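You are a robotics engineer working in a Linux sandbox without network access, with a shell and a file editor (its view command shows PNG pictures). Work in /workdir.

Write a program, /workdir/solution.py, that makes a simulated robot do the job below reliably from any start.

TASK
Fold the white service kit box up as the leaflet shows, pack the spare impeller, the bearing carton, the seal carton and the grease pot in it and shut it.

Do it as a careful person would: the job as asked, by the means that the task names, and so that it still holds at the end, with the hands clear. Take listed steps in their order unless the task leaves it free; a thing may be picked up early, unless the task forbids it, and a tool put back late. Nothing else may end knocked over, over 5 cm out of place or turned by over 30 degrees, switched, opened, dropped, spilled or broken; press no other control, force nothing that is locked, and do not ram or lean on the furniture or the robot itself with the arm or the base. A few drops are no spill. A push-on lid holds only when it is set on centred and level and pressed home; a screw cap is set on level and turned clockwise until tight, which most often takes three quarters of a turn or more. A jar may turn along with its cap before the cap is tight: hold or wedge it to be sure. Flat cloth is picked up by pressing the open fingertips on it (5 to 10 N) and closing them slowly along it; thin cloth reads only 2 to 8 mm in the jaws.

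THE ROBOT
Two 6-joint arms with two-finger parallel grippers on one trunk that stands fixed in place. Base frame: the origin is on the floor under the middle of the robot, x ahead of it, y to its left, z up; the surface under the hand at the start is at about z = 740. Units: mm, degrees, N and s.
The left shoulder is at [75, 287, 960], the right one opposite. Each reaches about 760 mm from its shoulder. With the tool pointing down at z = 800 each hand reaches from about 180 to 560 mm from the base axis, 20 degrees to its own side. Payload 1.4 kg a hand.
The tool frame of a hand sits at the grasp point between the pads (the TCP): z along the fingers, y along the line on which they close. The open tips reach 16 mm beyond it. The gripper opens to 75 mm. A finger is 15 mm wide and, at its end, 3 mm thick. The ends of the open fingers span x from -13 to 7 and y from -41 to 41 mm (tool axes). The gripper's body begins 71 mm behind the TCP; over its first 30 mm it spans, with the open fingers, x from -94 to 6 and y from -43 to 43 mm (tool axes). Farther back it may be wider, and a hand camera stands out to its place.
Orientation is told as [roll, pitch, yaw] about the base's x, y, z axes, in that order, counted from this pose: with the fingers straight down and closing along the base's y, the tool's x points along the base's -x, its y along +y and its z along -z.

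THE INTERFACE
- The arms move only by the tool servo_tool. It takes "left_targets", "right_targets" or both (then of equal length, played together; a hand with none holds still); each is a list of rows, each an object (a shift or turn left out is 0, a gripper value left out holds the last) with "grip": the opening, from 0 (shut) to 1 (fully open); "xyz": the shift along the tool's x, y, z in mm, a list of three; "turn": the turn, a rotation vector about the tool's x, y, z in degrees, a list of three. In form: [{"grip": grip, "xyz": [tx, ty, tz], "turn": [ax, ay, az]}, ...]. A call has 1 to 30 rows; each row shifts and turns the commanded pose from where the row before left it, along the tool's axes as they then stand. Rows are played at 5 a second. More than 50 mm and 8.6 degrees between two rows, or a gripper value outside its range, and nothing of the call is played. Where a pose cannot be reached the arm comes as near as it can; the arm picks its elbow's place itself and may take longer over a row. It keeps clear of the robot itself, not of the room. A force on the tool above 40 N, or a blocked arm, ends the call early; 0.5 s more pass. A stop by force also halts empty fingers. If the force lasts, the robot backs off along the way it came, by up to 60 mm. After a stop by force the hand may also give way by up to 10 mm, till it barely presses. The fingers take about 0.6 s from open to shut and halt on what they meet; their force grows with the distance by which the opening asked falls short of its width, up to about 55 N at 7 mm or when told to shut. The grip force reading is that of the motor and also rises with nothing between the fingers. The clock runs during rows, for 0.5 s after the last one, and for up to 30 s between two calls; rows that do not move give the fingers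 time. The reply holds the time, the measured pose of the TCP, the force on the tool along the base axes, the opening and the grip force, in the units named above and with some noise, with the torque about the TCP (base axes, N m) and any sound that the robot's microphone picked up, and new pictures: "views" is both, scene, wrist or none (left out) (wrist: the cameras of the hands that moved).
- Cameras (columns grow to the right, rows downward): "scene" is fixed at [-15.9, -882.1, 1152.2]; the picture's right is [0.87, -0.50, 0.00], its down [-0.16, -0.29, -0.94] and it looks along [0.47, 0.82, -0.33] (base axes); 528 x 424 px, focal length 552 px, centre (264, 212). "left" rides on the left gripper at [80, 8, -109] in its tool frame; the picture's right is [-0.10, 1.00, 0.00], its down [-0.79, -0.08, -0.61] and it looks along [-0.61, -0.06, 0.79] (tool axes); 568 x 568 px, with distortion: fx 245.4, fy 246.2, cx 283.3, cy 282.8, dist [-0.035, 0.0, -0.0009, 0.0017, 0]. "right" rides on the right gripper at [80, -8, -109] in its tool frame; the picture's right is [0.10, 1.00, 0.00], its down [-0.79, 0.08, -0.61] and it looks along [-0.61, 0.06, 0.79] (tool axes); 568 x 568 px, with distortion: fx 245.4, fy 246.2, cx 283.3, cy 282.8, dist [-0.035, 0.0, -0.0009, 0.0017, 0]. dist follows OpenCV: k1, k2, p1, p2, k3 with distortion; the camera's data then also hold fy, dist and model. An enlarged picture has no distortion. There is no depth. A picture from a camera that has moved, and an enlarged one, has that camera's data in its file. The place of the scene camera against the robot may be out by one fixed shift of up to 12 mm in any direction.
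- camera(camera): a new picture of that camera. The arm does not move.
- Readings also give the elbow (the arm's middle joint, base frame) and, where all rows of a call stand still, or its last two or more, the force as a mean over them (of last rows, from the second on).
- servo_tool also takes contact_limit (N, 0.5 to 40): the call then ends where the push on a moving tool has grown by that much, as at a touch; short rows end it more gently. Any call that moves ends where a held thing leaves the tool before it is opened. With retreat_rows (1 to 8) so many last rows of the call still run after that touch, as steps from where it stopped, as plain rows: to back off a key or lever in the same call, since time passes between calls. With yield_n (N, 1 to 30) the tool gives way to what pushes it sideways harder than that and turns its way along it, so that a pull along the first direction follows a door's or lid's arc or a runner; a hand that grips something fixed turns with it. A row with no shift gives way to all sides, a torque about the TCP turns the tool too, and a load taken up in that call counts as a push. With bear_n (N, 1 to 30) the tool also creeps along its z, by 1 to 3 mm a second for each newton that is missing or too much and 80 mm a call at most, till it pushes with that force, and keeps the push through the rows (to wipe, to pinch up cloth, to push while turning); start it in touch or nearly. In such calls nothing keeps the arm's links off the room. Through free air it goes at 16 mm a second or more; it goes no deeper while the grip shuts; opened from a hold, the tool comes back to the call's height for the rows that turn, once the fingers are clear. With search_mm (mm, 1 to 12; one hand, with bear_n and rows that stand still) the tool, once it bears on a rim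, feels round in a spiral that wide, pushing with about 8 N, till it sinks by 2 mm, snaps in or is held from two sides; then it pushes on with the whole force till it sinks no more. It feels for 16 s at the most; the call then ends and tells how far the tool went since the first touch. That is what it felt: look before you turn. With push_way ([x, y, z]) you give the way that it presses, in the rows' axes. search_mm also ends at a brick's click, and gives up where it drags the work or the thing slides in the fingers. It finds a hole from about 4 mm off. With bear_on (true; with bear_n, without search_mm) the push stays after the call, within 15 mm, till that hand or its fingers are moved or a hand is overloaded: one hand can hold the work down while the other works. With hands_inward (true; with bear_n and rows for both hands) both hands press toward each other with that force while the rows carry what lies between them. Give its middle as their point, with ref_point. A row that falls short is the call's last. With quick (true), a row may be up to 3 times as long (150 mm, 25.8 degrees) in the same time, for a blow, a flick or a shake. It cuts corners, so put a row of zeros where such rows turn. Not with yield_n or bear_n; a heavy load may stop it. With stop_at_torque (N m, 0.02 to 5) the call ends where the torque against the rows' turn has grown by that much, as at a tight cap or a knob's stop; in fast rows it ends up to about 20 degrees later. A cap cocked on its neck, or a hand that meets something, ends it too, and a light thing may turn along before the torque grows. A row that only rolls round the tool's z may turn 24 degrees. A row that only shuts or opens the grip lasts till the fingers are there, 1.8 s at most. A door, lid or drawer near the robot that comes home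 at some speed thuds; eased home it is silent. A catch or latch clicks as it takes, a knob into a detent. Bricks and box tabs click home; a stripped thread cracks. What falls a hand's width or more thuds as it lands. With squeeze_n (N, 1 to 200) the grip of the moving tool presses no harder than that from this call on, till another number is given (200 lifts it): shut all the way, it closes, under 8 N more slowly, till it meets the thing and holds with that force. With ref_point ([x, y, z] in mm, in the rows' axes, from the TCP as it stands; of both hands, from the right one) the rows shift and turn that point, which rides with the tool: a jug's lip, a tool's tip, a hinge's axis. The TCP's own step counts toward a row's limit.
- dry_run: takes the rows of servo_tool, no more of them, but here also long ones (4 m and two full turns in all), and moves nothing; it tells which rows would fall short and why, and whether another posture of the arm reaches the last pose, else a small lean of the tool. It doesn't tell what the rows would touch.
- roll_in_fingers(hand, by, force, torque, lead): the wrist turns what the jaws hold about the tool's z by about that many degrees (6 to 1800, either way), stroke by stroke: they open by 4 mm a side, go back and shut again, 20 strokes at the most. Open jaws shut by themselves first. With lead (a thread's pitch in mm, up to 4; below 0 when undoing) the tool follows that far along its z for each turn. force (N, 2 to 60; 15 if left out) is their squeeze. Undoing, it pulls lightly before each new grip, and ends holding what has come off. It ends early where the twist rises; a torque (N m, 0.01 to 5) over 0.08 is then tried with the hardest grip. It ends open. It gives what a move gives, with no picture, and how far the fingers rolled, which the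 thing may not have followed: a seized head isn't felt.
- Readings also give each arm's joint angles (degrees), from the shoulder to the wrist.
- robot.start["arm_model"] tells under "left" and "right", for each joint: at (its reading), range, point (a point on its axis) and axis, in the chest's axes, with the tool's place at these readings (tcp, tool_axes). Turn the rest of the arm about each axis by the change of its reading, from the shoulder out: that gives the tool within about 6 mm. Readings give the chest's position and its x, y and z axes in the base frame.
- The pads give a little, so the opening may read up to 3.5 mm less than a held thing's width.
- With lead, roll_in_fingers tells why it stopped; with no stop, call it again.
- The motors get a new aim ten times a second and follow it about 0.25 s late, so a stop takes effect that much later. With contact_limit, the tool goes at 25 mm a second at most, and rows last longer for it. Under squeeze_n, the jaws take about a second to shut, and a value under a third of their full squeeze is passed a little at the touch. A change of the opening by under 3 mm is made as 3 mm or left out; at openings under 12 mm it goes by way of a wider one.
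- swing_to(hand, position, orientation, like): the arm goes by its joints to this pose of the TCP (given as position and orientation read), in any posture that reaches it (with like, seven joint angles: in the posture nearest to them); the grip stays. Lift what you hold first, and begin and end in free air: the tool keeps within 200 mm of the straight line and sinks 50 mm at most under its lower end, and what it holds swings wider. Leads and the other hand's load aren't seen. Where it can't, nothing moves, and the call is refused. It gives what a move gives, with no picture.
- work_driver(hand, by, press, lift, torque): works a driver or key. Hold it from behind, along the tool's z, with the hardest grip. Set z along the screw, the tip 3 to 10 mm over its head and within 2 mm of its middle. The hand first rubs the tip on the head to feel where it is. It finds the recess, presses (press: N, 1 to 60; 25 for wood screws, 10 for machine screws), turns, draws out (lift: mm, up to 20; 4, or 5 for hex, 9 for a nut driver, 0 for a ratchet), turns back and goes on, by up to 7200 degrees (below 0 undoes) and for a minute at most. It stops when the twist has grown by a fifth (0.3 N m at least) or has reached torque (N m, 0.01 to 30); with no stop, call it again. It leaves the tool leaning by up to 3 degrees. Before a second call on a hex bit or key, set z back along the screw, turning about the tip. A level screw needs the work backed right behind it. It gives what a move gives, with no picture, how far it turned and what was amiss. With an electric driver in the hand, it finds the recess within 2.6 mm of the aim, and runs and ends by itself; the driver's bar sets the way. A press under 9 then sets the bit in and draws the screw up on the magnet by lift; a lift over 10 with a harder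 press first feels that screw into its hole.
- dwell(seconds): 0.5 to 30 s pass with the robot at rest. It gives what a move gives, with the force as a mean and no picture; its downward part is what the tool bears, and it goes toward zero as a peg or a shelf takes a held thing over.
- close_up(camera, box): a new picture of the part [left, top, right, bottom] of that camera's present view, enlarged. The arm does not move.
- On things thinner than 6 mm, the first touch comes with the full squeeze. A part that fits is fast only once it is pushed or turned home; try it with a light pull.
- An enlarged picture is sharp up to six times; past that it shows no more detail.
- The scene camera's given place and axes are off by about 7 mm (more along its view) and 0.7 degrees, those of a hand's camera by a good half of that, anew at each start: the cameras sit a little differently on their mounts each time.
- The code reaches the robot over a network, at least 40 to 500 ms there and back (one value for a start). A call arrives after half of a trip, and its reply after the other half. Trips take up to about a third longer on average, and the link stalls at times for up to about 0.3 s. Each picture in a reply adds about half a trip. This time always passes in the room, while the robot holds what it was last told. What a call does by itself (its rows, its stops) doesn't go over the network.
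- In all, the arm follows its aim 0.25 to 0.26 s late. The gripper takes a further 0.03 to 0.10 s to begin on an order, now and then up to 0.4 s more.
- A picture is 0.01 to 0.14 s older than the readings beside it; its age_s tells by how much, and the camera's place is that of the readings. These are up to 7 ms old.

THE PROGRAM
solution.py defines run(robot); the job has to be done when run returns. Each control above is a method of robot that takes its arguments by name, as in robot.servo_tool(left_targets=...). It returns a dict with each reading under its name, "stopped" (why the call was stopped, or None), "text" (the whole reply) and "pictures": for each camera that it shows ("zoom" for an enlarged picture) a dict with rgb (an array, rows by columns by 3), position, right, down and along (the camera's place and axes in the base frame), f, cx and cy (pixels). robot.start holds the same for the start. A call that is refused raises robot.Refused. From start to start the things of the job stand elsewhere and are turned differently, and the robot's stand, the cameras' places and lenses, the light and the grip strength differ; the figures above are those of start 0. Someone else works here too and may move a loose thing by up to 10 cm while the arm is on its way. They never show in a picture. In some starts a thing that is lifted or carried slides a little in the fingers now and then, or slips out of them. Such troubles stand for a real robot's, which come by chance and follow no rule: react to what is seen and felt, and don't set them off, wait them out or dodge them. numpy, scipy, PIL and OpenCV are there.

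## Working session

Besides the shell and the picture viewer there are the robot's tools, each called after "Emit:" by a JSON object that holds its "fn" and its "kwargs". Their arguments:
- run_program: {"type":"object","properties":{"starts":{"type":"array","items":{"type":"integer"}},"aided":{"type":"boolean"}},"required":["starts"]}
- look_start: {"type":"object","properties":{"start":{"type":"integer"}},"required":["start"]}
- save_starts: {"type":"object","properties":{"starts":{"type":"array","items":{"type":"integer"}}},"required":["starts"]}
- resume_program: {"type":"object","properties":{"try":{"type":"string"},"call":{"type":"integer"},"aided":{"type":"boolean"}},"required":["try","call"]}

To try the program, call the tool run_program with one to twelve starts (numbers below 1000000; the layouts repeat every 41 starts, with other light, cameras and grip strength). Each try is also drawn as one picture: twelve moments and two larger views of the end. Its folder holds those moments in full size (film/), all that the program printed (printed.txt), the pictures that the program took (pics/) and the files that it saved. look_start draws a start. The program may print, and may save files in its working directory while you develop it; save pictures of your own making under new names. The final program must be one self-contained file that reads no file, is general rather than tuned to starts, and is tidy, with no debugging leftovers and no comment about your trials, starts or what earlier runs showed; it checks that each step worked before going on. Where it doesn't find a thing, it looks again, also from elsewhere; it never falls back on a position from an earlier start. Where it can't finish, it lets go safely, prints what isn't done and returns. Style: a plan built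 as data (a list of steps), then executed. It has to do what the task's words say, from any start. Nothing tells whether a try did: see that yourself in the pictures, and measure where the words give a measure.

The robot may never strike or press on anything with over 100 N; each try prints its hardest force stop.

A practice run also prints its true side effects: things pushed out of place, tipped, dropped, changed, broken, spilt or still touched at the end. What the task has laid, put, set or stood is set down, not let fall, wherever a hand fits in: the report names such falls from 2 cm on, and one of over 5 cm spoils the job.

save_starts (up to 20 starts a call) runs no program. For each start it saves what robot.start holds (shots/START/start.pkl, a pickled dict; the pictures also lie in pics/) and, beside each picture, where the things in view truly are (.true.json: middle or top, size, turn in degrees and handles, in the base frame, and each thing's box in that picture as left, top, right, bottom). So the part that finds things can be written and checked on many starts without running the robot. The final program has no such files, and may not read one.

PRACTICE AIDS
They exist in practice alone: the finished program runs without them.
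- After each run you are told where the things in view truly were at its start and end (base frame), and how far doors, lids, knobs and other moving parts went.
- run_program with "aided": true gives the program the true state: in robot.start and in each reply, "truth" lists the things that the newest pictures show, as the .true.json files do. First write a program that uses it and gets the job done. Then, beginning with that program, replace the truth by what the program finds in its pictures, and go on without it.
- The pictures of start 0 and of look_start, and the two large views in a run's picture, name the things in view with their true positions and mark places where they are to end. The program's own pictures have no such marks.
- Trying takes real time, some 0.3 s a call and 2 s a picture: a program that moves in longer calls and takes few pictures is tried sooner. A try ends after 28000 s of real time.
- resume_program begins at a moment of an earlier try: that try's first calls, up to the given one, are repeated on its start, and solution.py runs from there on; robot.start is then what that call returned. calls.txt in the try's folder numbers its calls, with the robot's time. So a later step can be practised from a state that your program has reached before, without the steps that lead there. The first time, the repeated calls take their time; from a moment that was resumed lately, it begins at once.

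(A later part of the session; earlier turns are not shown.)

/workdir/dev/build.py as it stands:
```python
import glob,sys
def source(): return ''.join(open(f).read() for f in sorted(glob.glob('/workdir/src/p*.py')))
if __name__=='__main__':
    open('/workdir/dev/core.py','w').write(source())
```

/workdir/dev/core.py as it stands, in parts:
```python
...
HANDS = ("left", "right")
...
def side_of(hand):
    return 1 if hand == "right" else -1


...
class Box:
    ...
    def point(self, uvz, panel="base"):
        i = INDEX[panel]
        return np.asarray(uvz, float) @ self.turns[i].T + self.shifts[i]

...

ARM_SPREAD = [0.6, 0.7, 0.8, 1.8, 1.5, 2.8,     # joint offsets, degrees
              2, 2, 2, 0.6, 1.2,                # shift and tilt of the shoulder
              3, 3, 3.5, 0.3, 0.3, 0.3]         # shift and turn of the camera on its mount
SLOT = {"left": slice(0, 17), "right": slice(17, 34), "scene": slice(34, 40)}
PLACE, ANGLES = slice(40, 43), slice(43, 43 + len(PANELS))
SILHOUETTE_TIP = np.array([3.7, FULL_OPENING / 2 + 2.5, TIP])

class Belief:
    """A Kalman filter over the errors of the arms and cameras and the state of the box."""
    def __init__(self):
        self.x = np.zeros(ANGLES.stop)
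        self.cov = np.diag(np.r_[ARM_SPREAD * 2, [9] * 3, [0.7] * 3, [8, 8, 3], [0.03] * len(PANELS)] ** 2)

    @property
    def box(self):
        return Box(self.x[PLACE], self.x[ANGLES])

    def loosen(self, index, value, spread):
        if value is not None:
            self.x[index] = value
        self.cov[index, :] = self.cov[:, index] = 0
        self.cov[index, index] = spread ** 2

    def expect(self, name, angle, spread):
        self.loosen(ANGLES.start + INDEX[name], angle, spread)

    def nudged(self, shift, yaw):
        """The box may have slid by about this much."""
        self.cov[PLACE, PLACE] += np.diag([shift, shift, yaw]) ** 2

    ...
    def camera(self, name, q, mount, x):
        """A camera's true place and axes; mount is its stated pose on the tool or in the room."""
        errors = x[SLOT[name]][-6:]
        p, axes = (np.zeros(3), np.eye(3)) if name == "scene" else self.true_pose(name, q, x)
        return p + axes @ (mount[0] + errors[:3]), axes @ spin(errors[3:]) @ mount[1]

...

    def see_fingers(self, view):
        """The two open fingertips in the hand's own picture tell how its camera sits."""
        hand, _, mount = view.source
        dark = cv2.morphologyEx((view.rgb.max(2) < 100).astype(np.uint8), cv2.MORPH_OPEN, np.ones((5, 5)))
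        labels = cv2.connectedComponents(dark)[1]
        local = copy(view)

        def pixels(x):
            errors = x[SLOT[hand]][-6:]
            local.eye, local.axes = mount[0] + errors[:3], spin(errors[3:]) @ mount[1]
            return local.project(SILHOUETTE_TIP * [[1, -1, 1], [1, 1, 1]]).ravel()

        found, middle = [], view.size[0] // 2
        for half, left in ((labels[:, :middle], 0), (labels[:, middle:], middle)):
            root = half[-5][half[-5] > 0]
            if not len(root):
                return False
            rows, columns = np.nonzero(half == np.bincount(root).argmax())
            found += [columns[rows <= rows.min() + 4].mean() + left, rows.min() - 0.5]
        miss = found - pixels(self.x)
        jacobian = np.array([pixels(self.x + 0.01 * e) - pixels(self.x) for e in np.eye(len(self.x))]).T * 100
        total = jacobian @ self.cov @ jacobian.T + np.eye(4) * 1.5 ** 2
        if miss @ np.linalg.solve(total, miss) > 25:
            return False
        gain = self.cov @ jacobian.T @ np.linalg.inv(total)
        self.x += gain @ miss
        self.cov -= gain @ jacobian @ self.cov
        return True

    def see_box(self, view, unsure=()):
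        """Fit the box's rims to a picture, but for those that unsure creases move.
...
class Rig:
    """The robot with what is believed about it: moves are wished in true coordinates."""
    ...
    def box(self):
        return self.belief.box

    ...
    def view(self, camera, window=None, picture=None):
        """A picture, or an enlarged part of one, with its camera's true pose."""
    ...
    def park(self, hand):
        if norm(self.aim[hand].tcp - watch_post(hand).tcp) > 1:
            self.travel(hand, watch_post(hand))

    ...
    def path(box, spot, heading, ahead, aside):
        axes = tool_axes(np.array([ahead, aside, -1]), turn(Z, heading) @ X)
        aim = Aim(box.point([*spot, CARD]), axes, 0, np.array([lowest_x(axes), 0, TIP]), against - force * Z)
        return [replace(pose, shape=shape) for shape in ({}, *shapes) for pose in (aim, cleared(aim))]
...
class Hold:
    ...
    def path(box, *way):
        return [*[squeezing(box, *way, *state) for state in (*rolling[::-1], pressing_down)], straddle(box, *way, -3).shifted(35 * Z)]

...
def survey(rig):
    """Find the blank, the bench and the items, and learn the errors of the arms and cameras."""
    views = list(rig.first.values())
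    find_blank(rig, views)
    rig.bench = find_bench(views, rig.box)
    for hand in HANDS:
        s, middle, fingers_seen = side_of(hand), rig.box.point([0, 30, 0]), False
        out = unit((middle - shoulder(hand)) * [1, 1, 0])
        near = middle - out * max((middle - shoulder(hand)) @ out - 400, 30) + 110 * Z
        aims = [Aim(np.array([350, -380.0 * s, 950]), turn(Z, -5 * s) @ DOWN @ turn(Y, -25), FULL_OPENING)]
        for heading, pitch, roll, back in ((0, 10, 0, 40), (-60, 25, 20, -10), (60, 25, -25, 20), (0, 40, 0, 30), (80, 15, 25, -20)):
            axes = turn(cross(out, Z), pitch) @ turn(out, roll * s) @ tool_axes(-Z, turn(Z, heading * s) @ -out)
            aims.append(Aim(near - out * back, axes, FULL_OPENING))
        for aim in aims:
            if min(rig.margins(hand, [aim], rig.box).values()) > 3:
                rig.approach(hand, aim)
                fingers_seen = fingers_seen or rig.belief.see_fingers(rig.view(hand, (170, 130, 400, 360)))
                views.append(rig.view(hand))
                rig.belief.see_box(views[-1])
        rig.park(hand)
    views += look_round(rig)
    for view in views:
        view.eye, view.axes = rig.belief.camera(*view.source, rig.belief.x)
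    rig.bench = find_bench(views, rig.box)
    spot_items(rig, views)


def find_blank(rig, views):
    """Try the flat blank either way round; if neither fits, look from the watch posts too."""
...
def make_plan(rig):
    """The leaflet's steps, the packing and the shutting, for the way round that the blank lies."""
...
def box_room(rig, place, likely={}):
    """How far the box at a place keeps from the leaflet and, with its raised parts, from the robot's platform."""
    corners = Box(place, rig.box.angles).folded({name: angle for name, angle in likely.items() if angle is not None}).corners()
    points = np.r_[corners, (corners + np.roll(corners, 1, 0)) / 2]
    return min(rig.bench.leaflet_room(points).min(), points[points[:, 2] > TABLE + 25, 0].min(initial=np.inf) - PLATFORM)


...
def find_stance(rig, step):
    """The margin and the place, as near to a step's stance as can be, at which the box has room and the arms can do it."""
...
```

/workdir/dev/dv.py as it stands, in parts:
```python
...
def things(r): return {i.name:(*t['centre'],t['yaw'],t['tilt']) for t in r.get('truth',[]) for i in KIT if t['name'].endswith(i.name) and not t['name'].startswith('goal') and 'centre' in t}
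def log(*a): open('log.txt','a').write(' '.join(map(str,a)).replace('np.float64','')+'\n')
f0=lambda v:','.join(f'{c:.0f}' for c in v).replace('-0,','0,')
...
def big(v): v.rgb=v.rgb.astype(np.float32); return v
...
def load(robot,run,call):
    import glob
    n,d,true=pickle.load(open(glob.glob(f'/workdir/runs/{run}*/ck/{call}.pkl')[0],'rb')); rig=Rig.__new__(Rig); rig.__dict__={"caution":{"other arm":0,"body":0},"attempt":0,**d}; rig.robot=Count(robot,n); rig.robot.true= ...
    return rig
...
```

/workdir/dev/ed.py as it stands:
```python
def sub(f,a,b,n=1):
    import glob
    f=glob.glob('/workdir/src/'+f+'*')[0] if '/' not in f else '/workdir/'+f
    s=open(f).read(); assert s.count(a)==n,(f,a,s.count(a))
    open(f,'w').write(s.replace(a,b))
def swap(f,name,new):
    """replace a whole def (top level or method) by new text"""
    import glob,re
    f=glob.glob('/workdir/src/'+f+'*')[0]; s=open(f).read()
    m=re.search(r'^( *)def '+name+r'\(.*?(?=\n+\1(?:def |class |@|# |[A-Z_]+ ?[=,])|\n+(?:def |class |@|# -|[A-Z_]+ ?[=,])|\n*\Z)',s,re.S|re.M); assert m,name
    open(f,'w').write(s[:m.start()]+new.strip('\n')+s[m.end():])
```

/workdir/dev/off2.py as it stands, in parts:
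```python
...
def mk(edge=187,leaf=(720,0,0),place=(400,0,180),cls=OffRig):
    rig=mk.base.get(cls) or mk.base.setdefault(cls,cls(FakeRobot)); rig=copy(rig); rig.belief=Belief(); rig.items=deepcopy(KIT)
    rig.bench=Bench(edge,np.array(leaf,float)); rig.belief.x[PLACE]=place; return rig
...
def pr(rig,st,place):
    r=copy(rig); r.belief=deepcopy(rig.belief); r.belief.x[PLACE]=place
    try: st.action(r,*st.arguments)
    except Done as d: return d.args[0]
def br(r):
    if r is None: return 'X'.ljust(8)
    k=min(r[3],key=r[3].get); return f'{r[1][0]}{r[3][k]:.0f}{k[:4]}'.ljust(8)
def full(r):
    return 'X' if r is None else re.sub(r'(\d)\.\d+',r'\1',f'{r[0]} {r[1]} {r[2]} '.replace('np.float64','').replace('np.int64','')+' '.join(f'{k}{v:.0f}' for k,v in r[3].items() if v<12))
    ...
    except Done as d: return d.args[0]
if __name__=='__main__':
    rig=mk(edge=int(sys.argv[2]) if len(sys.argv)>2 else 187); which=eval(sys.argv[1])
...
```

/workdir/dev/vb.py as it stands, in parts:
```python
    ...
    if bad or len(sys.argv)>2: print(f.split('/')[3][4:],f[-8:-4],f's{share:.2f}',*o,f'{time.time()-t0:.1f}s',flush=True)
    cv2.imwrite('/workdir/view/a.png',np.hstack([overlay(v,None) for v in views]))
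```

Emit:
{"fn": "run_program", "kwargs": {"starts": [6], "aided": true}}

```text
start 6: the program ran to its end; ended at 80 s after 33 calls; force stops 0; side effects: none; picture: runs/086_start6/film.png
truly, at the start (base frame, mm): white service kit box middle [405.0, 146.0, 741.0], turned 161.0 degrees; spare impeller middle [472.0, 438.0, 749.0], turned -32.0 degrees; white service kit box inside top [405.0, 145.0, 743.0], turned 161.0 degrees; bearing carton middle [663.0, 285.0, 748.0], turned 91.0 degrees; seal carton middle [286.0, -243.0, 749.0], turned 90.0 degrees; grease pot middle [435.0, -305.0, 749.0], turned 11.0 degrees; white service kit box right lid wing middle [227.0, -27.0, 741.0], turned to 0.0 degrees (shut 90.0, open 0.0); white service kit box lid middle [333.0, -61.0, 741.0], turned to 0.0 degrees (shut 90.0, open 0.0); white service kit box right front ear middle [327.0, 293.0, 741.0], turned to -0.0 degrees (shut 90.0, open 0.0); white service kit box right side middle [290.0, 186.0, 741.0], turned to 0.0 degrees (shut 90.0, open 0.0); white service kit box lid flap middle [299.0, -158.0, 741.0], turned to 0.0 degrees (shut 90.0, open 0.0); white service kit box right back ear middle [253.0, 81.0, 741.0], turned to 0.0 degrees (shut 90.0, open 0.0); white service kit box back wall middle [368.0, 40.0, 741.0], turned to -0.0 degrees (shut 90.0, open 0.0); white service kit box front wall middle [443.0, 252.0, 741.0], turned to -0.0 degrees (shut 90.0, open 0.0); white service kit box wall top middle [452.0, 279.0, 741.0], turned to -0.0 degrees (shut 90.0, open 0.0); white service kit box inner wall middle [461.0, 306.0, 741.0], turned to -0.0 degrees (shut 90.0, open 0.0)
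truly, at the end (base frame, mm): white service kit box middle [405.0, 146.0, 741.0], turned 161.0 degrees; spare impeller middle [472.0, 438.0, 749.0], turned -32.0 degrees; white service kit box inside top [405.0, 145.0, 743.0], turned 161.0 degrees; bearing carton middle [663.0, 285.0, 748.0], turned 91.0 degrees; seal carton middle [286.0, -243.0, 749.0], turned 90.0 degrees; grease pot middle [435.0, -305.0, 749.0], turned 11.0 degrees; white service kit box right front ear middle [327.0, 293.0, 741.0], turned to -0.0 degrees (shut 90.0, open 0.0); white service kit box right side middle [290.0, 186.0, 741.0], turned to 0.0 degrees (shut 90.0, open 0.0); white service kit box lid flap middle [299.0, -158.0, 741.0], turned to 0.0 degrees (shut 90.0, open 0.0); white service kit box front wall middle [443.0, 252.0, 741.0], turned to -0.0 degrees (shut 90.0, open 0.0); white service kit box wall top middle [452.0, 279.0, 741.0], turned to -0.0 degrees (shut 90.0, open 0.0); white service kit box inner wall middle [461.0, 306.0, 741.0], turned to -0.0 degrees (shut 90.0, open 0.0); white service kit box right back ear middle [253.0, 81.0, 741.0], turned to 0.0 degrees (shut 90.0, open 0.0); white service kit box lid middle [333.0, -61.0, 741.0], turned to 0.0 degrees (shut 90.0, open 0.0); white service kit box left lid wing middle [438.0, -101.0, 741.0], turned to 0.0 degrees (shut 90.0, open 0.0); white service kit box right lid wing middle [227.0, -27.0, 741.0], turned to 0.0 degrees (shut 90.0, open 0.0)
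truly, parts that move: white service kit box right lid wing turns from 90 (shut) to 0 (open) degrees: 0 at the start, 0 to 0 on the way, 0 at the end; white service kit box lid turns from 90 (shut) to 0 (open) degrees: 0 at the start, 0 to 0 on the way, 0 at the end; white service kit box right front ear turns from 90 (shut) to 0 (open) degrees: -0 at the start, -0 to -0 on the way, -0 at the end; white service kit box right side turns from 90 (shut) to 0 (open) degrees: 0 at the start, 0 to 0 on the way, 0 at the end; white service kit box lid flap turns from 90 (shut) to 0 (open) degrees: 0 at the start, 0 to 0 on the way, 0 at the end; white service kit box right back ear turns from 90 (shut) to 0 (open) degrees: 0 at the start, 0 to 0 on the way, 0 at the end; white service kit box back wall turns from 90 (shut) to 0 (open) degrees: -0 at the start, -0 to -0 on the way, -0 at the end; white service kit box front wall turns from 90 (shut) to 0 (open) degrees: -0 at the start, -0 to -0 on the way, -0 at the end
```

```bash
cd /workdir; ls runs/086_start6/fit; cat > dev/sv.py <<'E'
"""replay a survey offline"""
from dv import *
import glob
def replay(f,verbose=True,prior=None):
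    L,T,final=pickle.load(open(f,'rb')); V=[(big(v),w) for v,w,_ in L]
    rig=Rig.__new__(Rig); rig.belief=Belief()
    views=[v for v,w in V[:3]]
    for v in views: v.eye,v.axes=rig.belief.camera(*v.source,rig.belief.x)
    find_blank(rig,views); b=rig.belief; out=[]
    if verbose: print(b.x[SLOT['right']],b.x[SLOT['left']])
    for v,w in V[3:]:
        if w is not None: r=b.see_fingers(v); out.append(f'{v.source[0][0]}F{int(r)}')
        else: r=b.see_box(v); out.append(f'{v.source[0][0]}{int(100*(r or 0))}')
        if verbose: print(out[-1],b.x[SLOT[v.source[0]]])
    return out,b
if __name__=='__main__':
    for f in sorted(glob.glob(f'/workdir/runs/{sys.argv[1]}*/survey.pkl')): print(f.split('/')[3],*replay(f,len(sys.argv)>2)[0])
E
python3 dev/sv.py 086 v
```

```text
0000_left_19.jpg
0000_left_95.jpg
0000_right_23.jpg
0000_right_92.jpg
0000_scene_26.jpg
0000_scene_96.jpg
0003_left_91.jpg
0005_left_93.jpg
0007_left_92.jpg
0010_left_80.jpg
0012_left_96.jpg
0014_left_98.jpg
0018_right_4.jpg
0020_right_42.jpg
0022_right_62.jpg
0024_right_52.jpg
0026_right_45.jpg
0028_right_10.jpg
[-0.3  0.4 -0.1  0.3  1.5 -1.3  1.1  0.1  0.1 -0.3  0.7 -2.6  0.3 -0.4  0.1  0.  -0. ] [ 0.1 -0.1  0.5 -2.1 -0.8  3.  -1.  -0.3 -1.2 -0.  -0.1  2.2 -0.8  3.6  0.  -0.  -0. ]
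lF1 [ 0.  -0.2  0.3 -1.4 -0.8  3.1 -1.  -0.2 -0.8 -0.1 -0.5  0.2 -2.   7.5  0.  -0.   0.1]
l91 [ 0.1  0.2  0.2 -1.6 -1.3  3.1 -1.2  0.1 -0.6  0.3 -0.8  0.  -2.2  7.5 -0.1  0.   0. ]
l93 [-0.1  0.2  0.6 -1.7 -1.4  3.  -1.   0.1 -0.6  0.4 -1.1  0.2 -2.2  7.4 -0.1 -0.   0.1]
l92 [-0.1  0.2  0.6 -1.7 -1.4  3.  -1.   0.1 -0.5  0.4 -1.1  0.2 -2.2  7.4 -0.1 -0.   0. ]
l80 [-0.2  0.1  0.5 -1.6 -1.5  2.9 -0.9  0.1 -1.   0.4 -1.1  0.2 -2.4  7.5 -0.1 -0.  -0. ]
l96 [-0.2  0.2  0.4 -1.5 -1.5  2.8 -0.9  0.  -0.7  0.3 -1.1 -0.1 -2.5  8.2 -0.2 -0.1  0. ]
l98 [-0.2  0.2  0.5 -1.5 -1.6  2.7 -0.9  0.  -0.4  0.3 -1.1 -0.3 -2.7  8.6 -0.3 -0.1 -0. ]
rF1 [-1.2  0.5  0.5 -0.8  2.5 -2.1  1.6 -1.6 -0.9 -0.2  1.6  4.6  6.2 -8.7 -0.2  0.1 -0.1]
r4 [-1.2  0.5  0.5 -0.8  2.5 -2.1  1.6 -1.6 -0.9 -0.2  1.6  4.6  6.2 -8.7 -0.2  0.1 -0.1]
r42 [-1.2  0.5  0.5 -0.8  2.5 -2.1  1.6 -1.6 -0.9 -0.2  1.6  4.6  6.2 -8.7 -0.2  0.1 -0.1]
r62 [-0.7  0.8  0.6 -0.4  2.3 -1.4  2.4 -2.3 -2.5  0.2  1.1  3.9  5.9 -8.3 -0.4  0.2 -0.1]
r52 [-0.9  0.9  1.  -0.3  1.7 -1.3  3.2 -2.4 -3.5  0.3  0.4  4.6  6.1 -7.9 -0.3 -0.1 -0.1]
r45 [-0.9  1.4  0.8 -0.5  1.5 -1.5  2.8 -2.9 -1.8  0.3  0.2  4.3  6.4 -7.5 -0.2 -0.1 -0. ]
r10 [-0.9  1.4  0.8 -0.5  1.5 -1.5  2.8 -2.9 -1.8  0.3  0.2  4.3  6.4 -7.5 -0.2 -0.1 -0. ]
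l88 [-0.   0.1  0.7 -1.6 -1.6  2.6 -2.2  2.7  0.   0.3 -1.1 -0.3 -2.6  8.6 -0.2 -0.1 -0. ]
r46 [-0.9  2.2  0.7 -0.3  1.4 -1.4  2.8 -2.8 -2.6  0.9 -0.3  4.4  6.4 -7.  -0.2 -0.2 -0.1]
s99 [-10.3  13.1 -15.3  -0.2   0.6  -1.2]
086_start6 lF1 l91 l93 l92 l80 l96 l98 rF1 r4 r42 r62 r52 r45 r10 l88 r46 s99
```

```bash
cd /workdir; cat > /tmp/a.py <<'E'
import sys; sys.path.insert(0,'/workdir/dev')
from dv import *
L,T,final=pickle.load(open('/workdir/runs/086_start6/survey.pkl','rb')); V=[(big(v),w) for v,w,_ in L]
print([(v.source[0],w is not None) for v,w in V])
for tilt,first,fing in ((0,0,1),(-1,0,1),(-1,1,1),(0,0,0),(0,1,0)):
    b=Belief(); b.x[PLACE]=405,146,161; b.nudged(5,1)
    if tilt:
        for h in HANDS: b.loosen(SLOT[h].start+10,tilt,.4)
    out=[]
    for k,(v,w) in enumerate(V):
        if k<3 and v.source[0]=='right' and not first: continue
        if w is not None:
            if fing: r=b.see_fingers(v); out.append(f'{v.source[0][0]}F{int(r)}')
        else: r=b.see_box(v); out.append(f'{v.source[0][0]}{int(100*(r or 0))}')
    print(*out); print(b.x[SLOT['right']])
    v=[v for v,w in V[:3] if v.source[0]=='right'][0]; c=deepcopy(b); print('first',c.see_box(v),c.x[SLOT['right']]-b.x[SLOT['right']])
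E
python3 /tmp/a.py
```

```text
[('scene', False), ('right', False), ('left', False), ('left', True), ('left', False), ('left', False), ('left', False), ('left', False), ('left', False), ('left', False), ('right', True), ('right', False), ('right', False), ('right', False), ('right', False), ('right', False), ('right', False), ('left', False), ('right', False), ('scene', False)]
s96 l95 lF1 l90 l93 l92 l80 l96 l98 rF1 r99 r78 r93 r67 r51 r13 l88 r55 s99
[-0.7  2.4  0.2 -0.1  1.1 -0.9  3.6 -0.  -2.   0.4 -0.6  4.5  6.6 -7.3 -0.1 -0.2 -0. ]
first 0.48672566371681414 [ 0.1 -0.  -0.1  0.3 -0.   0.  -0.1 -0.3 -0.5 -0.  -0.1 -0.4  0.3  0.6  0.1 -0.   0. ]
s96 l95 lF1 l89 l93 l92 l80 l96 l98 rF1 r83 r70 r86 r66 r51 r12 l88 r53 s99
[-0.7  2.6  0.2 -0.2  1.2 -0.9  3.3  0.1 -2.1  0.4 -0.8  4.5  6.5 -7.3 -0.2 -0.1 -0. ]
first 0.4778761061946903 [ 0.  -0.  -0.1  0.3 -0.   0.  -0.1 -0.3 -0.4  0.  -0.  -0.3  0.3  0.6  0.1 -0.   0. ]
s96 r92 l95 lF1 l90 l93 l92 l80 l96 l98 rF0 r95 r90 r94 r98 r90 r99 l88 r98 s99
[-0.5 -0.2  0.7  1.8  0.9 -0.7  3.   0.  -2.1  0.1 -0.5 -2.9  1.9  5.4 -0.3 -0.2 -0.1]
first 0.929633300297324 [ 0.   0.   0.  -0.   0.  -0.   0.  -0.   0.1  0.   0.   0.   0.   0.  -0.  -0.  -0. ]
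s96 l95 l90 l93 l92 l80 l96 l99 r100 r78 r92 r98 r88 r99 l88 r88 s99
[-0.6 -0.3  0.5  2.   0.9 -0.7  3.   0.3 -2.3 -0.  -0.5 -2.6  2.1  5.2 -0.3 -0.2 -0.1]
first 0.9345887016848364 [ 0.   0.   0.  -0.   0.1 -0.   0.  -0.   0.1  0.   0.  -0.   0.   0.1 -0.  -0.  -0. ]
s96 r92 l95 l90 l93 l92 l80 l96 l99 r96 r90 r94 r98 r90 r99 l88 r97 s99
[-0.5 -0.3  0.7  1.8  0.9 -0.7  3.1  0.1 -2.   0.1 -0.5 -2.8  1.9  5.3 -0.3 -0.2 -0.1]
first 0.929633300297324 [ 0.   0.   0.  -0.   0.  -0.   0.  -0.   0.1  0.   0.   0.   0.   0.  -0.  -0.  -0. ]
```

```bash
cd /workdir; cat > /tmp/a.py <<'E'
import sys; sys.path.insert(0,'/workdir/dev')
from dv import *
L,T,final=pickle.load(open('/workdir/runs/086_start6/survey.pkl','rb')); V=[(big(v),w) for v,w,_ in L]
ims=[]
for v,w in V:
    if w is not None:
        dark = cv2.morphologyEx((v.rgb.max(2) < 100).astype(np.uint8), cv2.MORPH_OPEN, np.ones((5, 5)))
        im=v.rgb[...,::-1].astype(np.uint8); ims.append(np.vstack([im,np.repeat(dark[...,None]*255,3,2)]))
cv2.imwrite('/workdir/view/a.png',cv2.resize(np.hstack(ims),None,fx=.7,fy=.7))
E
python3 /tmp/a.py
```

```text
(no output)
```

View /workdir/view/a.png

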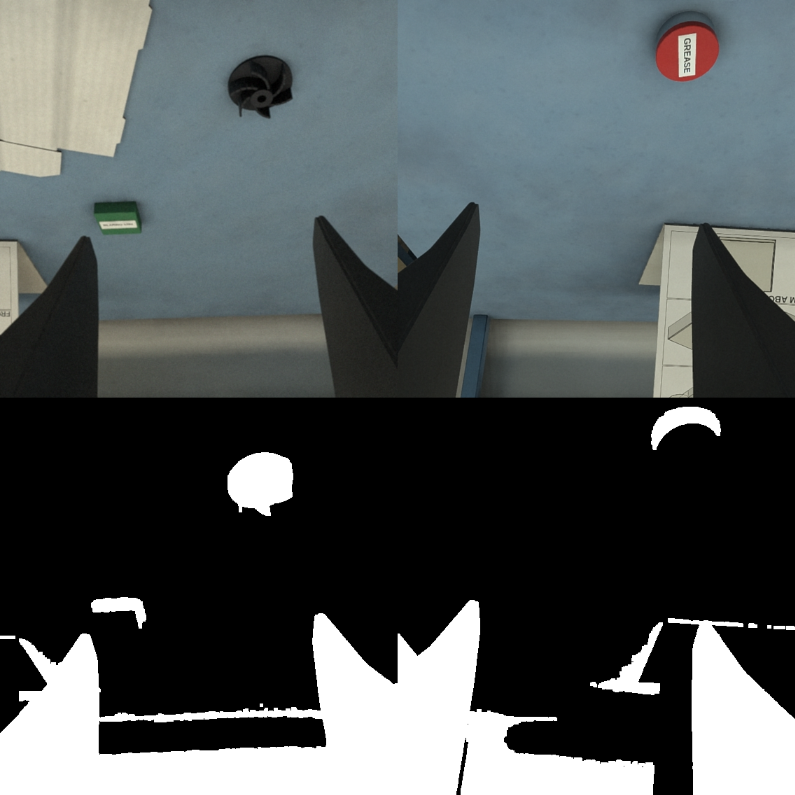

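```bash
cd /workdir; cat > /tmp/e.py <<'E'
import sys; sys.path.insert(0,'/workdir/dev')
from ed import *
sub('p5','''        s, middle, fingers_seen = side_of(hand), rig.box.point([0, 30, 0]), False
''','''        s, middle, fingers = side_of(hand), rig.box.point([0, 30, 0]), []
''')
sub('p5','''                fingers_seen = fingers_seen or rig.belief.see_fingers(rig.view(hand, (170, 130, 400, 360)))
                views.append(rig.view(hand))
                rig.belief.see_box(views[-1])
        rig.park(hand)
''','''                fingers.append(rig.view(hand, FINGER_WINDOW))
                views.append(rig.view(hand))
                rig.belief.see_box(views[-1])
        rig.park(hand)
        rig.belief.see_fingers(fingers + [rig.view(hand, FINGER_WINDOW)])
''')
sub('p2','''    def see_fingers(self, view):
        """The two open fingertips in the hand's own picture tell how its camera sits."""
        hand, _, mount = view.source
        dark = cv2.morphologyEx((view.rgb.max(2) < 100).astype(np.uint8), cv2.MORPH_OPEN, np.ones((5, 5)))
        labels = cv2.connectedComponents(dark)[1]
        local = copy(view)
''','''    def see_fingers(self, views):
        """The two open fingertips, which stay dark in a hand's own pictures whatever lies behind, tell how its camera sits."""
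        local = copy(views[0])
        hand, _, mount = local.source
        dark = np.mean([view.rgb.max(2) < 100 for view in views], 0) > 0.7
        labels = cv2.connectedComponents(cv2.morphologyEx(dark.astype(np.uint8), cv2.MORPH_OPEN, np.ones((5, 5))))[1]
''')
sub('p2','found, middle = [], view.size[0] // 2','found, middle = [], local.size[0] // 2')
sub('p2','''ARM_SPREAD = [0.6, 0.7, 0.8, 1.8, 1.5, 2.8,     # joint offsets, degrees
              2, 2, 2, 0.6, 1.2,                # shift and tilt of the shoulder
''','''ARM_SPREAD = [0.6, 0.7, 0.8, 1.8, 1.5, 2.8,     # joint offsets, degrees
              2, 2, 2, 0.4, 0.6,                # shift and tilt of the shoulder
''')
sub('p2','''SILHOUETTE_TIP = np''','''SHOULDER_TILT = -0.9                            # degrees about y
FINGER_WINDOW = (170, 130, 400, 360)            # where a hand's camera shows its fingertips
SILHOUETTE_TIP = np''')
sub('p2','''        self.x = np.zeros(ANGLES.stop)
''','''        self.x = np.zeros(ANGLES.stop)
        self.x[[SLOT[hand].start + 10 for hand in HANDS]] = SHOULDER_TILT
''')
E
python3 /tmp/e.py; python3 dev/build.py; cat > /tmp/a.py <<'E'
import sys; sys.path.insert(0,'/workdir/dev')
from off2 import *
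import dv
n,d,t=pickle.load(open('/workdir/runs/085_start10/ck/556.pkl','rb'))
rig=mk(cls=Rig); rig.belief=d['belief']; rig.bench=d['bench']; rig.items=d['items']
print(rig.box.angles,rig.belief.x[:17],rig.belief.x[17:34])
st=make_plan(rig)[12]; print(st.stance)
t0=time.time(); print(find_stance(rig,st),time.time()-t0)
o=mk(); o.belief=d['belief']; o.bench=d['bench']
for yaw in (120,134,148,162):
  for y in (-80,-12,60):
    print(yaw,y,*[br(pr(o,st,(x,y,yaw)))+f'{box_room(rig,(x,y,yaw)):4.0f} |' for x in (360,380,400,420,440)])
E
python3 /tmp/a.py
```

```text
[ 0.  90.7 87.1 85.5 48.8 41.   0.  90.8 93.4 89.  -0.  88.2 91.6 89.5  0. ] [ 0.6 -0.3 -0.1 -2.1  1.4 -1.7 -1.2 -0.9 -2.   0.  -0.8  1.1  0.5 -3.6 -0.4  0.  -0.2] [-0.6 -0.1  1.3 -3.3 -1.5 -5.2  0.4  0.7  2.4  0.2 -1.2 -3.9  7.  -2.8  0.2  0.5  0.8]
(400, -12, 134)
(-inf, None) 14.667005777359009
120 -80 X         17 | X         37 | X         57 | X         77 | X         97 |
120 -12 X         17 | X         37 | X         57 | X         77 | X         97 |
120 60 X         17 | X         37 | X         57 | X         77 | X         97 |
134 -80 X          8 | X         28 | X         48 | X         68 | X         88 |
134 -12 X          8 | X         28 | X         48 | X         68 | X         88 |
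134 60 X          8 | X         28 | X         48 | X         68 | X         88 |
148 -80 X         10 | X         30 | X         50 | X         70 | X         90 |
148 -12 X         10 | X         30 | X         50 | X         70 | X         90 |
148 60 X         10 | X         30 | X         50 | X         70 | X         90 |
162 -80 X         23 | X         43 | X         63 | X         83 | X        103 |
162 -12 X         23 | X         43 | X         63 | X         83 | X        103 |
162 60 X         23 | X         43 | X         63 | X         83 | X        103 |
```

```bash
cd /workdir; cat > /tmp/a.py <<'E'
import sys; sys.path.insert(0,'/workdir/dev')
from off2 import *
import dv
n,d,t=pickle.load(open('/workdir/runs/085_start10/ck/556.pkl','rb'))
o=mk(cls=Dg); o.belief=d['belief']; o.bench=d['bench']
st=make_plan(o)[12]
for pl in ((400,-12,134),(380,-12,134),(420,-40,134),(390,30,120),(390,0,150)): print(pl,str(pr(o,st,pl)).replace('np.float64',''))
o=mk(); o.belief=deepcopy(d['belief']); o.bench=d['bench']
for bw,lid in ((49,41),(47,41),(45,42),(42,42),(40,42),(45,38),(52,44)):
  o.belief.expect('back wall',bw,1); o.belief.expect('lid',lid,1); print(bw,lid,full(pr(o,st,(400,-12,134))))
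o.belief.x[:34]=0
for bw,lid in ((49,41),(47,41),(45,42),(52,44)):
  o.belief.expect('back wall',bw,1); o.belief.expect('lid',lid,1); print(bw,lid,full(pr(o,st,(400,-12,134))))
E
python3 /tmp/a.py; grep -h -B3 -A1 "STEP.*wing in" runs/08[15]*/log.txt | grep -E "SEEN.*BW" | cut -c1-100 | awk '{print $5,$6,$7,$8}' | head -24 | tr '\n' ';'; grep -h -A25 "STEP.*wing in" runs/08[15]*/log.txt | grep pair | cut -c1-100 | sort | uniq -c | sort -rn | head -30
```

```text
BW=49 IW=92/98 LID=41 RFE=90/94;BW=48 FL=-1/-6 IW=93/98 LID=38;BW=48 LID=40 WT=85/80 @440,28,149;BW=48 FL=-1 LID=37 LW=88/84;BW=48 LID=40 WT=81/88 @433,26,170;BW=48 FL=-4/-12 LID=38 LW=88;BW=48 IW=95/88 LID=40 RFE=90/94;BW=48 FL=-1 IW=96/88 LID=37;BW=48 IW=101/88 LID=39 RFE=90/94;BW=47 FL=-1/-9 IW=101/88 LID=36;BW=48 LID=40 RFE=90/94 @420,2,167;BW=46 FL=-5 LID=38 LW=89;BW=48 LID=40 WT=82/89 @434,19,170;BW=46 FL=-1/-9 LID=38 LW=88/85;BW=49 LFE=90/95 LID=41 @428,-25,13;BW=48 FL=-6/-2 LFE=90/95 LID=38;BW=49 LID=42 WT=83/89 @408,-99,7;BW=48 FL=-1/-10 LID=38 RW=89;BW=48 IW=100/87 LID=39 WT=79/86;BW=48 FL=-1/-9 IW=100/87 LID=38;BW=48 LFE=90/94 LID=41 WT=79/88;BW=48 FL=-1/-6 LFE=90/94 LID=36;BW=49 LID=44 WT=80/88 @420,-12,159;BW=49 LID=41 @428,46,161 d-2,3,0;      8   pair ('right', (((123.0), 274), 1, 0, 20, 0), ((55, -45), 135, 0.1, -0.4))
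      6   pair ('right', (((-123.0), 274), -1, 0, 0, 0), ((55, -10), 90, -0.2, -0.4))
      4   pair ('right', (((123.0), 274), 1, 0, 20, 0), ((55, -45), 90, 0.1, -0.8))
      4   pair ('left', (((-123.0), 274), -1, 0, 20, 0), ((-55, -45), 270, 0.1, 0.8))
      3   pair ('right', (((123.0), 274), 1, 15, 20, 0), ((55, -45), 90, -0.2, -0.4))
      3   pair ('right', (((-123.0), 274), -1, 0, 0, 0), ((55, -45), 90, 0.1, -0.4))
      3   pair ('right', (((-123.0), 274), -1, 0, 0, 0), ((55, -45), 90, -0.2, -0.4))
      3   pair ('left', (((123.0), 274), 1, 0, 0, 0), ((-55, -45), 225, 0.1, 0.4))
      2   pair ('right', (((-123.0), 274), -1, 0, 20, 0), ((55, -45), 90, -0.2, -0.4))
      2   pair ('right', (((-123.0), 274), -1, 0, 20, 0), ((55, -10), 90, -0.2, -0.4))
      1   pair ('right', (((123.0), 274), 1, 15, 20, 0), ((55, -45), 135, 0.1, -0.4))
      1   pair ('right', (((-123.0), 274), -1, 0, 0, 0), ((55, -45), 135, 0.1, -0.4))
      1   pair ('right', (((-123.0), 274), -1, 0, 0, 0), ((55, -10), 135, 0.1, -0.4))
      1   pair ('left', (((123.0), 274), 1, 0, 0, 0), ((-55, -45), 270, -0.2, 0.4))
      1   pair ('left', (((123.0), 274), 1, 0, 0, 0), ((-55, -10), 225, 0.1, 0.4))
      1   pair ('left', (((-123.0), 274), -1, -15, 20, 0), ((-55, -45), 225, 0.1, 0.4))Traceback (most recent call last):
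  File "/tmp/a.py", line 6, in <module>
    st=make_plan(o)[12]
       ~~~~~~~~~^^^
  File "/workdir/dev/core.py", line 2241, in make_plan
    _, place = find_stance(imagined(rig, rig.box.folded({near_side: 10})), fold(near_side, roomy))
               ~~~~~~~~~~~^^^^^^^^^^^^^^^^^^^^^^^^^^^^^^^^^^^^^^^^^^^^^^^^^^^^^^^^^^^^^^^^^^^^^^^^
  File "/workdir/dev/core.py", line 2315, in find_stance
    best = max(best, (margin_at(rig, place, step), place), key=lambda entry: entry[0])
                      ~~~~~~~~~^^^^^^^^^^^^^^^^^^
  File "/workdir/dev/core.py", line 2291, in margin_at
    step.action(imagined(rig, Box(place, rig.box.angles)), *step.arguments)
    ~~~~~~~~~~~^^^^^^^^^^^^^^^^^^^^^^^^^^^^^^^^^^^^^^^^^^^^^^^^^^^^^^^^^^^^
  File "/workdir/dev/core.py", line 1590, in fold_over
    with Hold(rig, path, ways, *pressing(behind(name, (50, 90)), 20, shapes=[{name: a} for a in (90, 120, angle)])) as hold:
         ~~~~^^^^^^^^^^^^^^^^^^^^^^^^^^^^^^^^^^^^^^^^^^^^^^^^^^^^^^^^^^^^^^^^^^^^^^^^^^^^^^^^^^^^^^^^^^^^^^^^^^^^^^
  File "/workdir/dev/core.py", line 1450, in __init__
    self.hand, self.way, self.help = rig.choose_pair(path, ways, helping, helps, partial(steadiness, rig.bench))
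                                     ~~~~~~~~~~~~~~~^^^^^^^^^^^^^^^^^^^^^^^^^^^^^^^^^^^^^^^^^^^^^^^^^^^^^^^^^^^^
  File "/workdir/dev/off2.py", line 48, in choose_pair
    def choose_pair(s,path,ways,helping,helps,m): raise Done(s.one(path,list(ways),HANDS)+['H']+s.one(helping,list(helps)[::3],HANDS))
                                                  ^^^^^^^^^^^^^^^^^^^^^^^^^^^^^^^^^^^^^^^^^^^^^^^^^^^^^^^^^^^^^^^^^^^^^^^^^^^^^^^^^^^^
off2.Done: [(6, 'l', (np.float64(49.799999999998064), -1, 0, np.float64(-10.0), 0), {'body': (7, 1)}), (4, 'r', (np.float64(49.799999999998064), 1, -25, np.float64(-10.0), 0), {'body': (5, 1)}), 'H', (2, 'l', ((np.float64(6.500000000003524), np.float64(-29.999999999998824)), 135, 0.1, -0.4), {'lag': (4, 0)}), (0, 'r', ((np.float64(46.50000000000196), np.float64(29.999999999998824)), 270, -0.2, 0.4), {'lag': (9, 0), 'card': (3, 1)})]
```

```bash
cd /workdir; sed -i "s/^st=make_plan(o)\[12\]/st=Step('w',twist_wing,('left wing',),None,{},None)/" /tmp/a.py; python3 /tmp/a.py
```

```text
(400, -12, 134) [(-30, 'l', (((-123.0), 274), -1, -15, 20, 20), {'joints': (-29, 8), 'card': (-17, 4)}), (-9, 'r', (((-123.0), 274), -1, 0, 20, 0), {'joints': (4, 11), 'card': (-8, 7)}), 'H', (17, 'l', ((55, -10), 135, 0.4, 0), {}), (16, 'r', ((0, -10), 270, -0.2, 0.4), {})]
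(380, -12, 134) [(-30, 'l', (((-123.0), 274), 1, 0, 20, 20), {'joints': (-29, 2), 'card': (-20, 3)}), (-8, 'r', (((-123.0), 274), -1, 0, 20, 0), {'joints': (7, 11), 'card': (-7, 7)}), 'H', (18, 'l', ((55, -45), 135, 0.4, 0), {}), (18, 'r', ((0, -10), 270, -0.2, 0.4), {})]
(420, -40, 134) [(-31, 'l', (((-123.0), 274), -1, -15, 20, 20), {'joints': (-30, 8), 'card': (-20, 2)}), (-9, 'r', (((-123.0), 274), -1, 0, 0, 0), {'joints': (3, 11), 'card': (-8, 8)}), 'H', (16, 'l', ((55, -10), 135, 0.4, 0), {}), (16, 'r', ((0, -10), 270, -0.2, 0.4), {})]
(390, 30, 120) [(-22, 'l', (((-123.0), 274), -1, 0, 0, 20), {'joints': (-18, 11), 'card': (-17, 1)}), (-8, 'r', (((-123.0), 274), -1, 0, 20, 0), {'joints': (6, 11), 'card': (-7, 7)}), 'H', (18, 'l', ((55, -45), 135, 0.4, 0), {}), (14, 'r', ((0, -10), 270, -0.2, 0.4), {})]
(390, 0, 150) [(-23, 'l', (((-123.0), 274), 1, 0, 20, 0), {'joints': (-17, 2), 'card': (-19, 2)}), (-10, 'r', (((-123.0), 274), -1, 0, 0, 0), {'joints': (0, 11), 'card': (-9, 8)}), 'H', (16, 'l', ((55, -45), 90, 0.1, -0.4), {}), (13, 'r', ((0, -10), 315, -0.2, 0.4), {})]
49 41 X
47 41 X
45 42 X
42 42 X
40 42 X
45 38 X
52 44 X
49 41 2 right ((((-123), 274), -1, 0, 0, 0), ((55, -45), 90, -0, -0)) joints7 card9
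47 41 3 right ((((-123), 274), -1, 0, 0, 0), ((55, -10), 90, -0, -0)) joints10 card9
45 42 4 right ((((-123), 274), -1, 0, 0, 0), ((55, -10), 90, -0, -0)) card9
52 44 X
```

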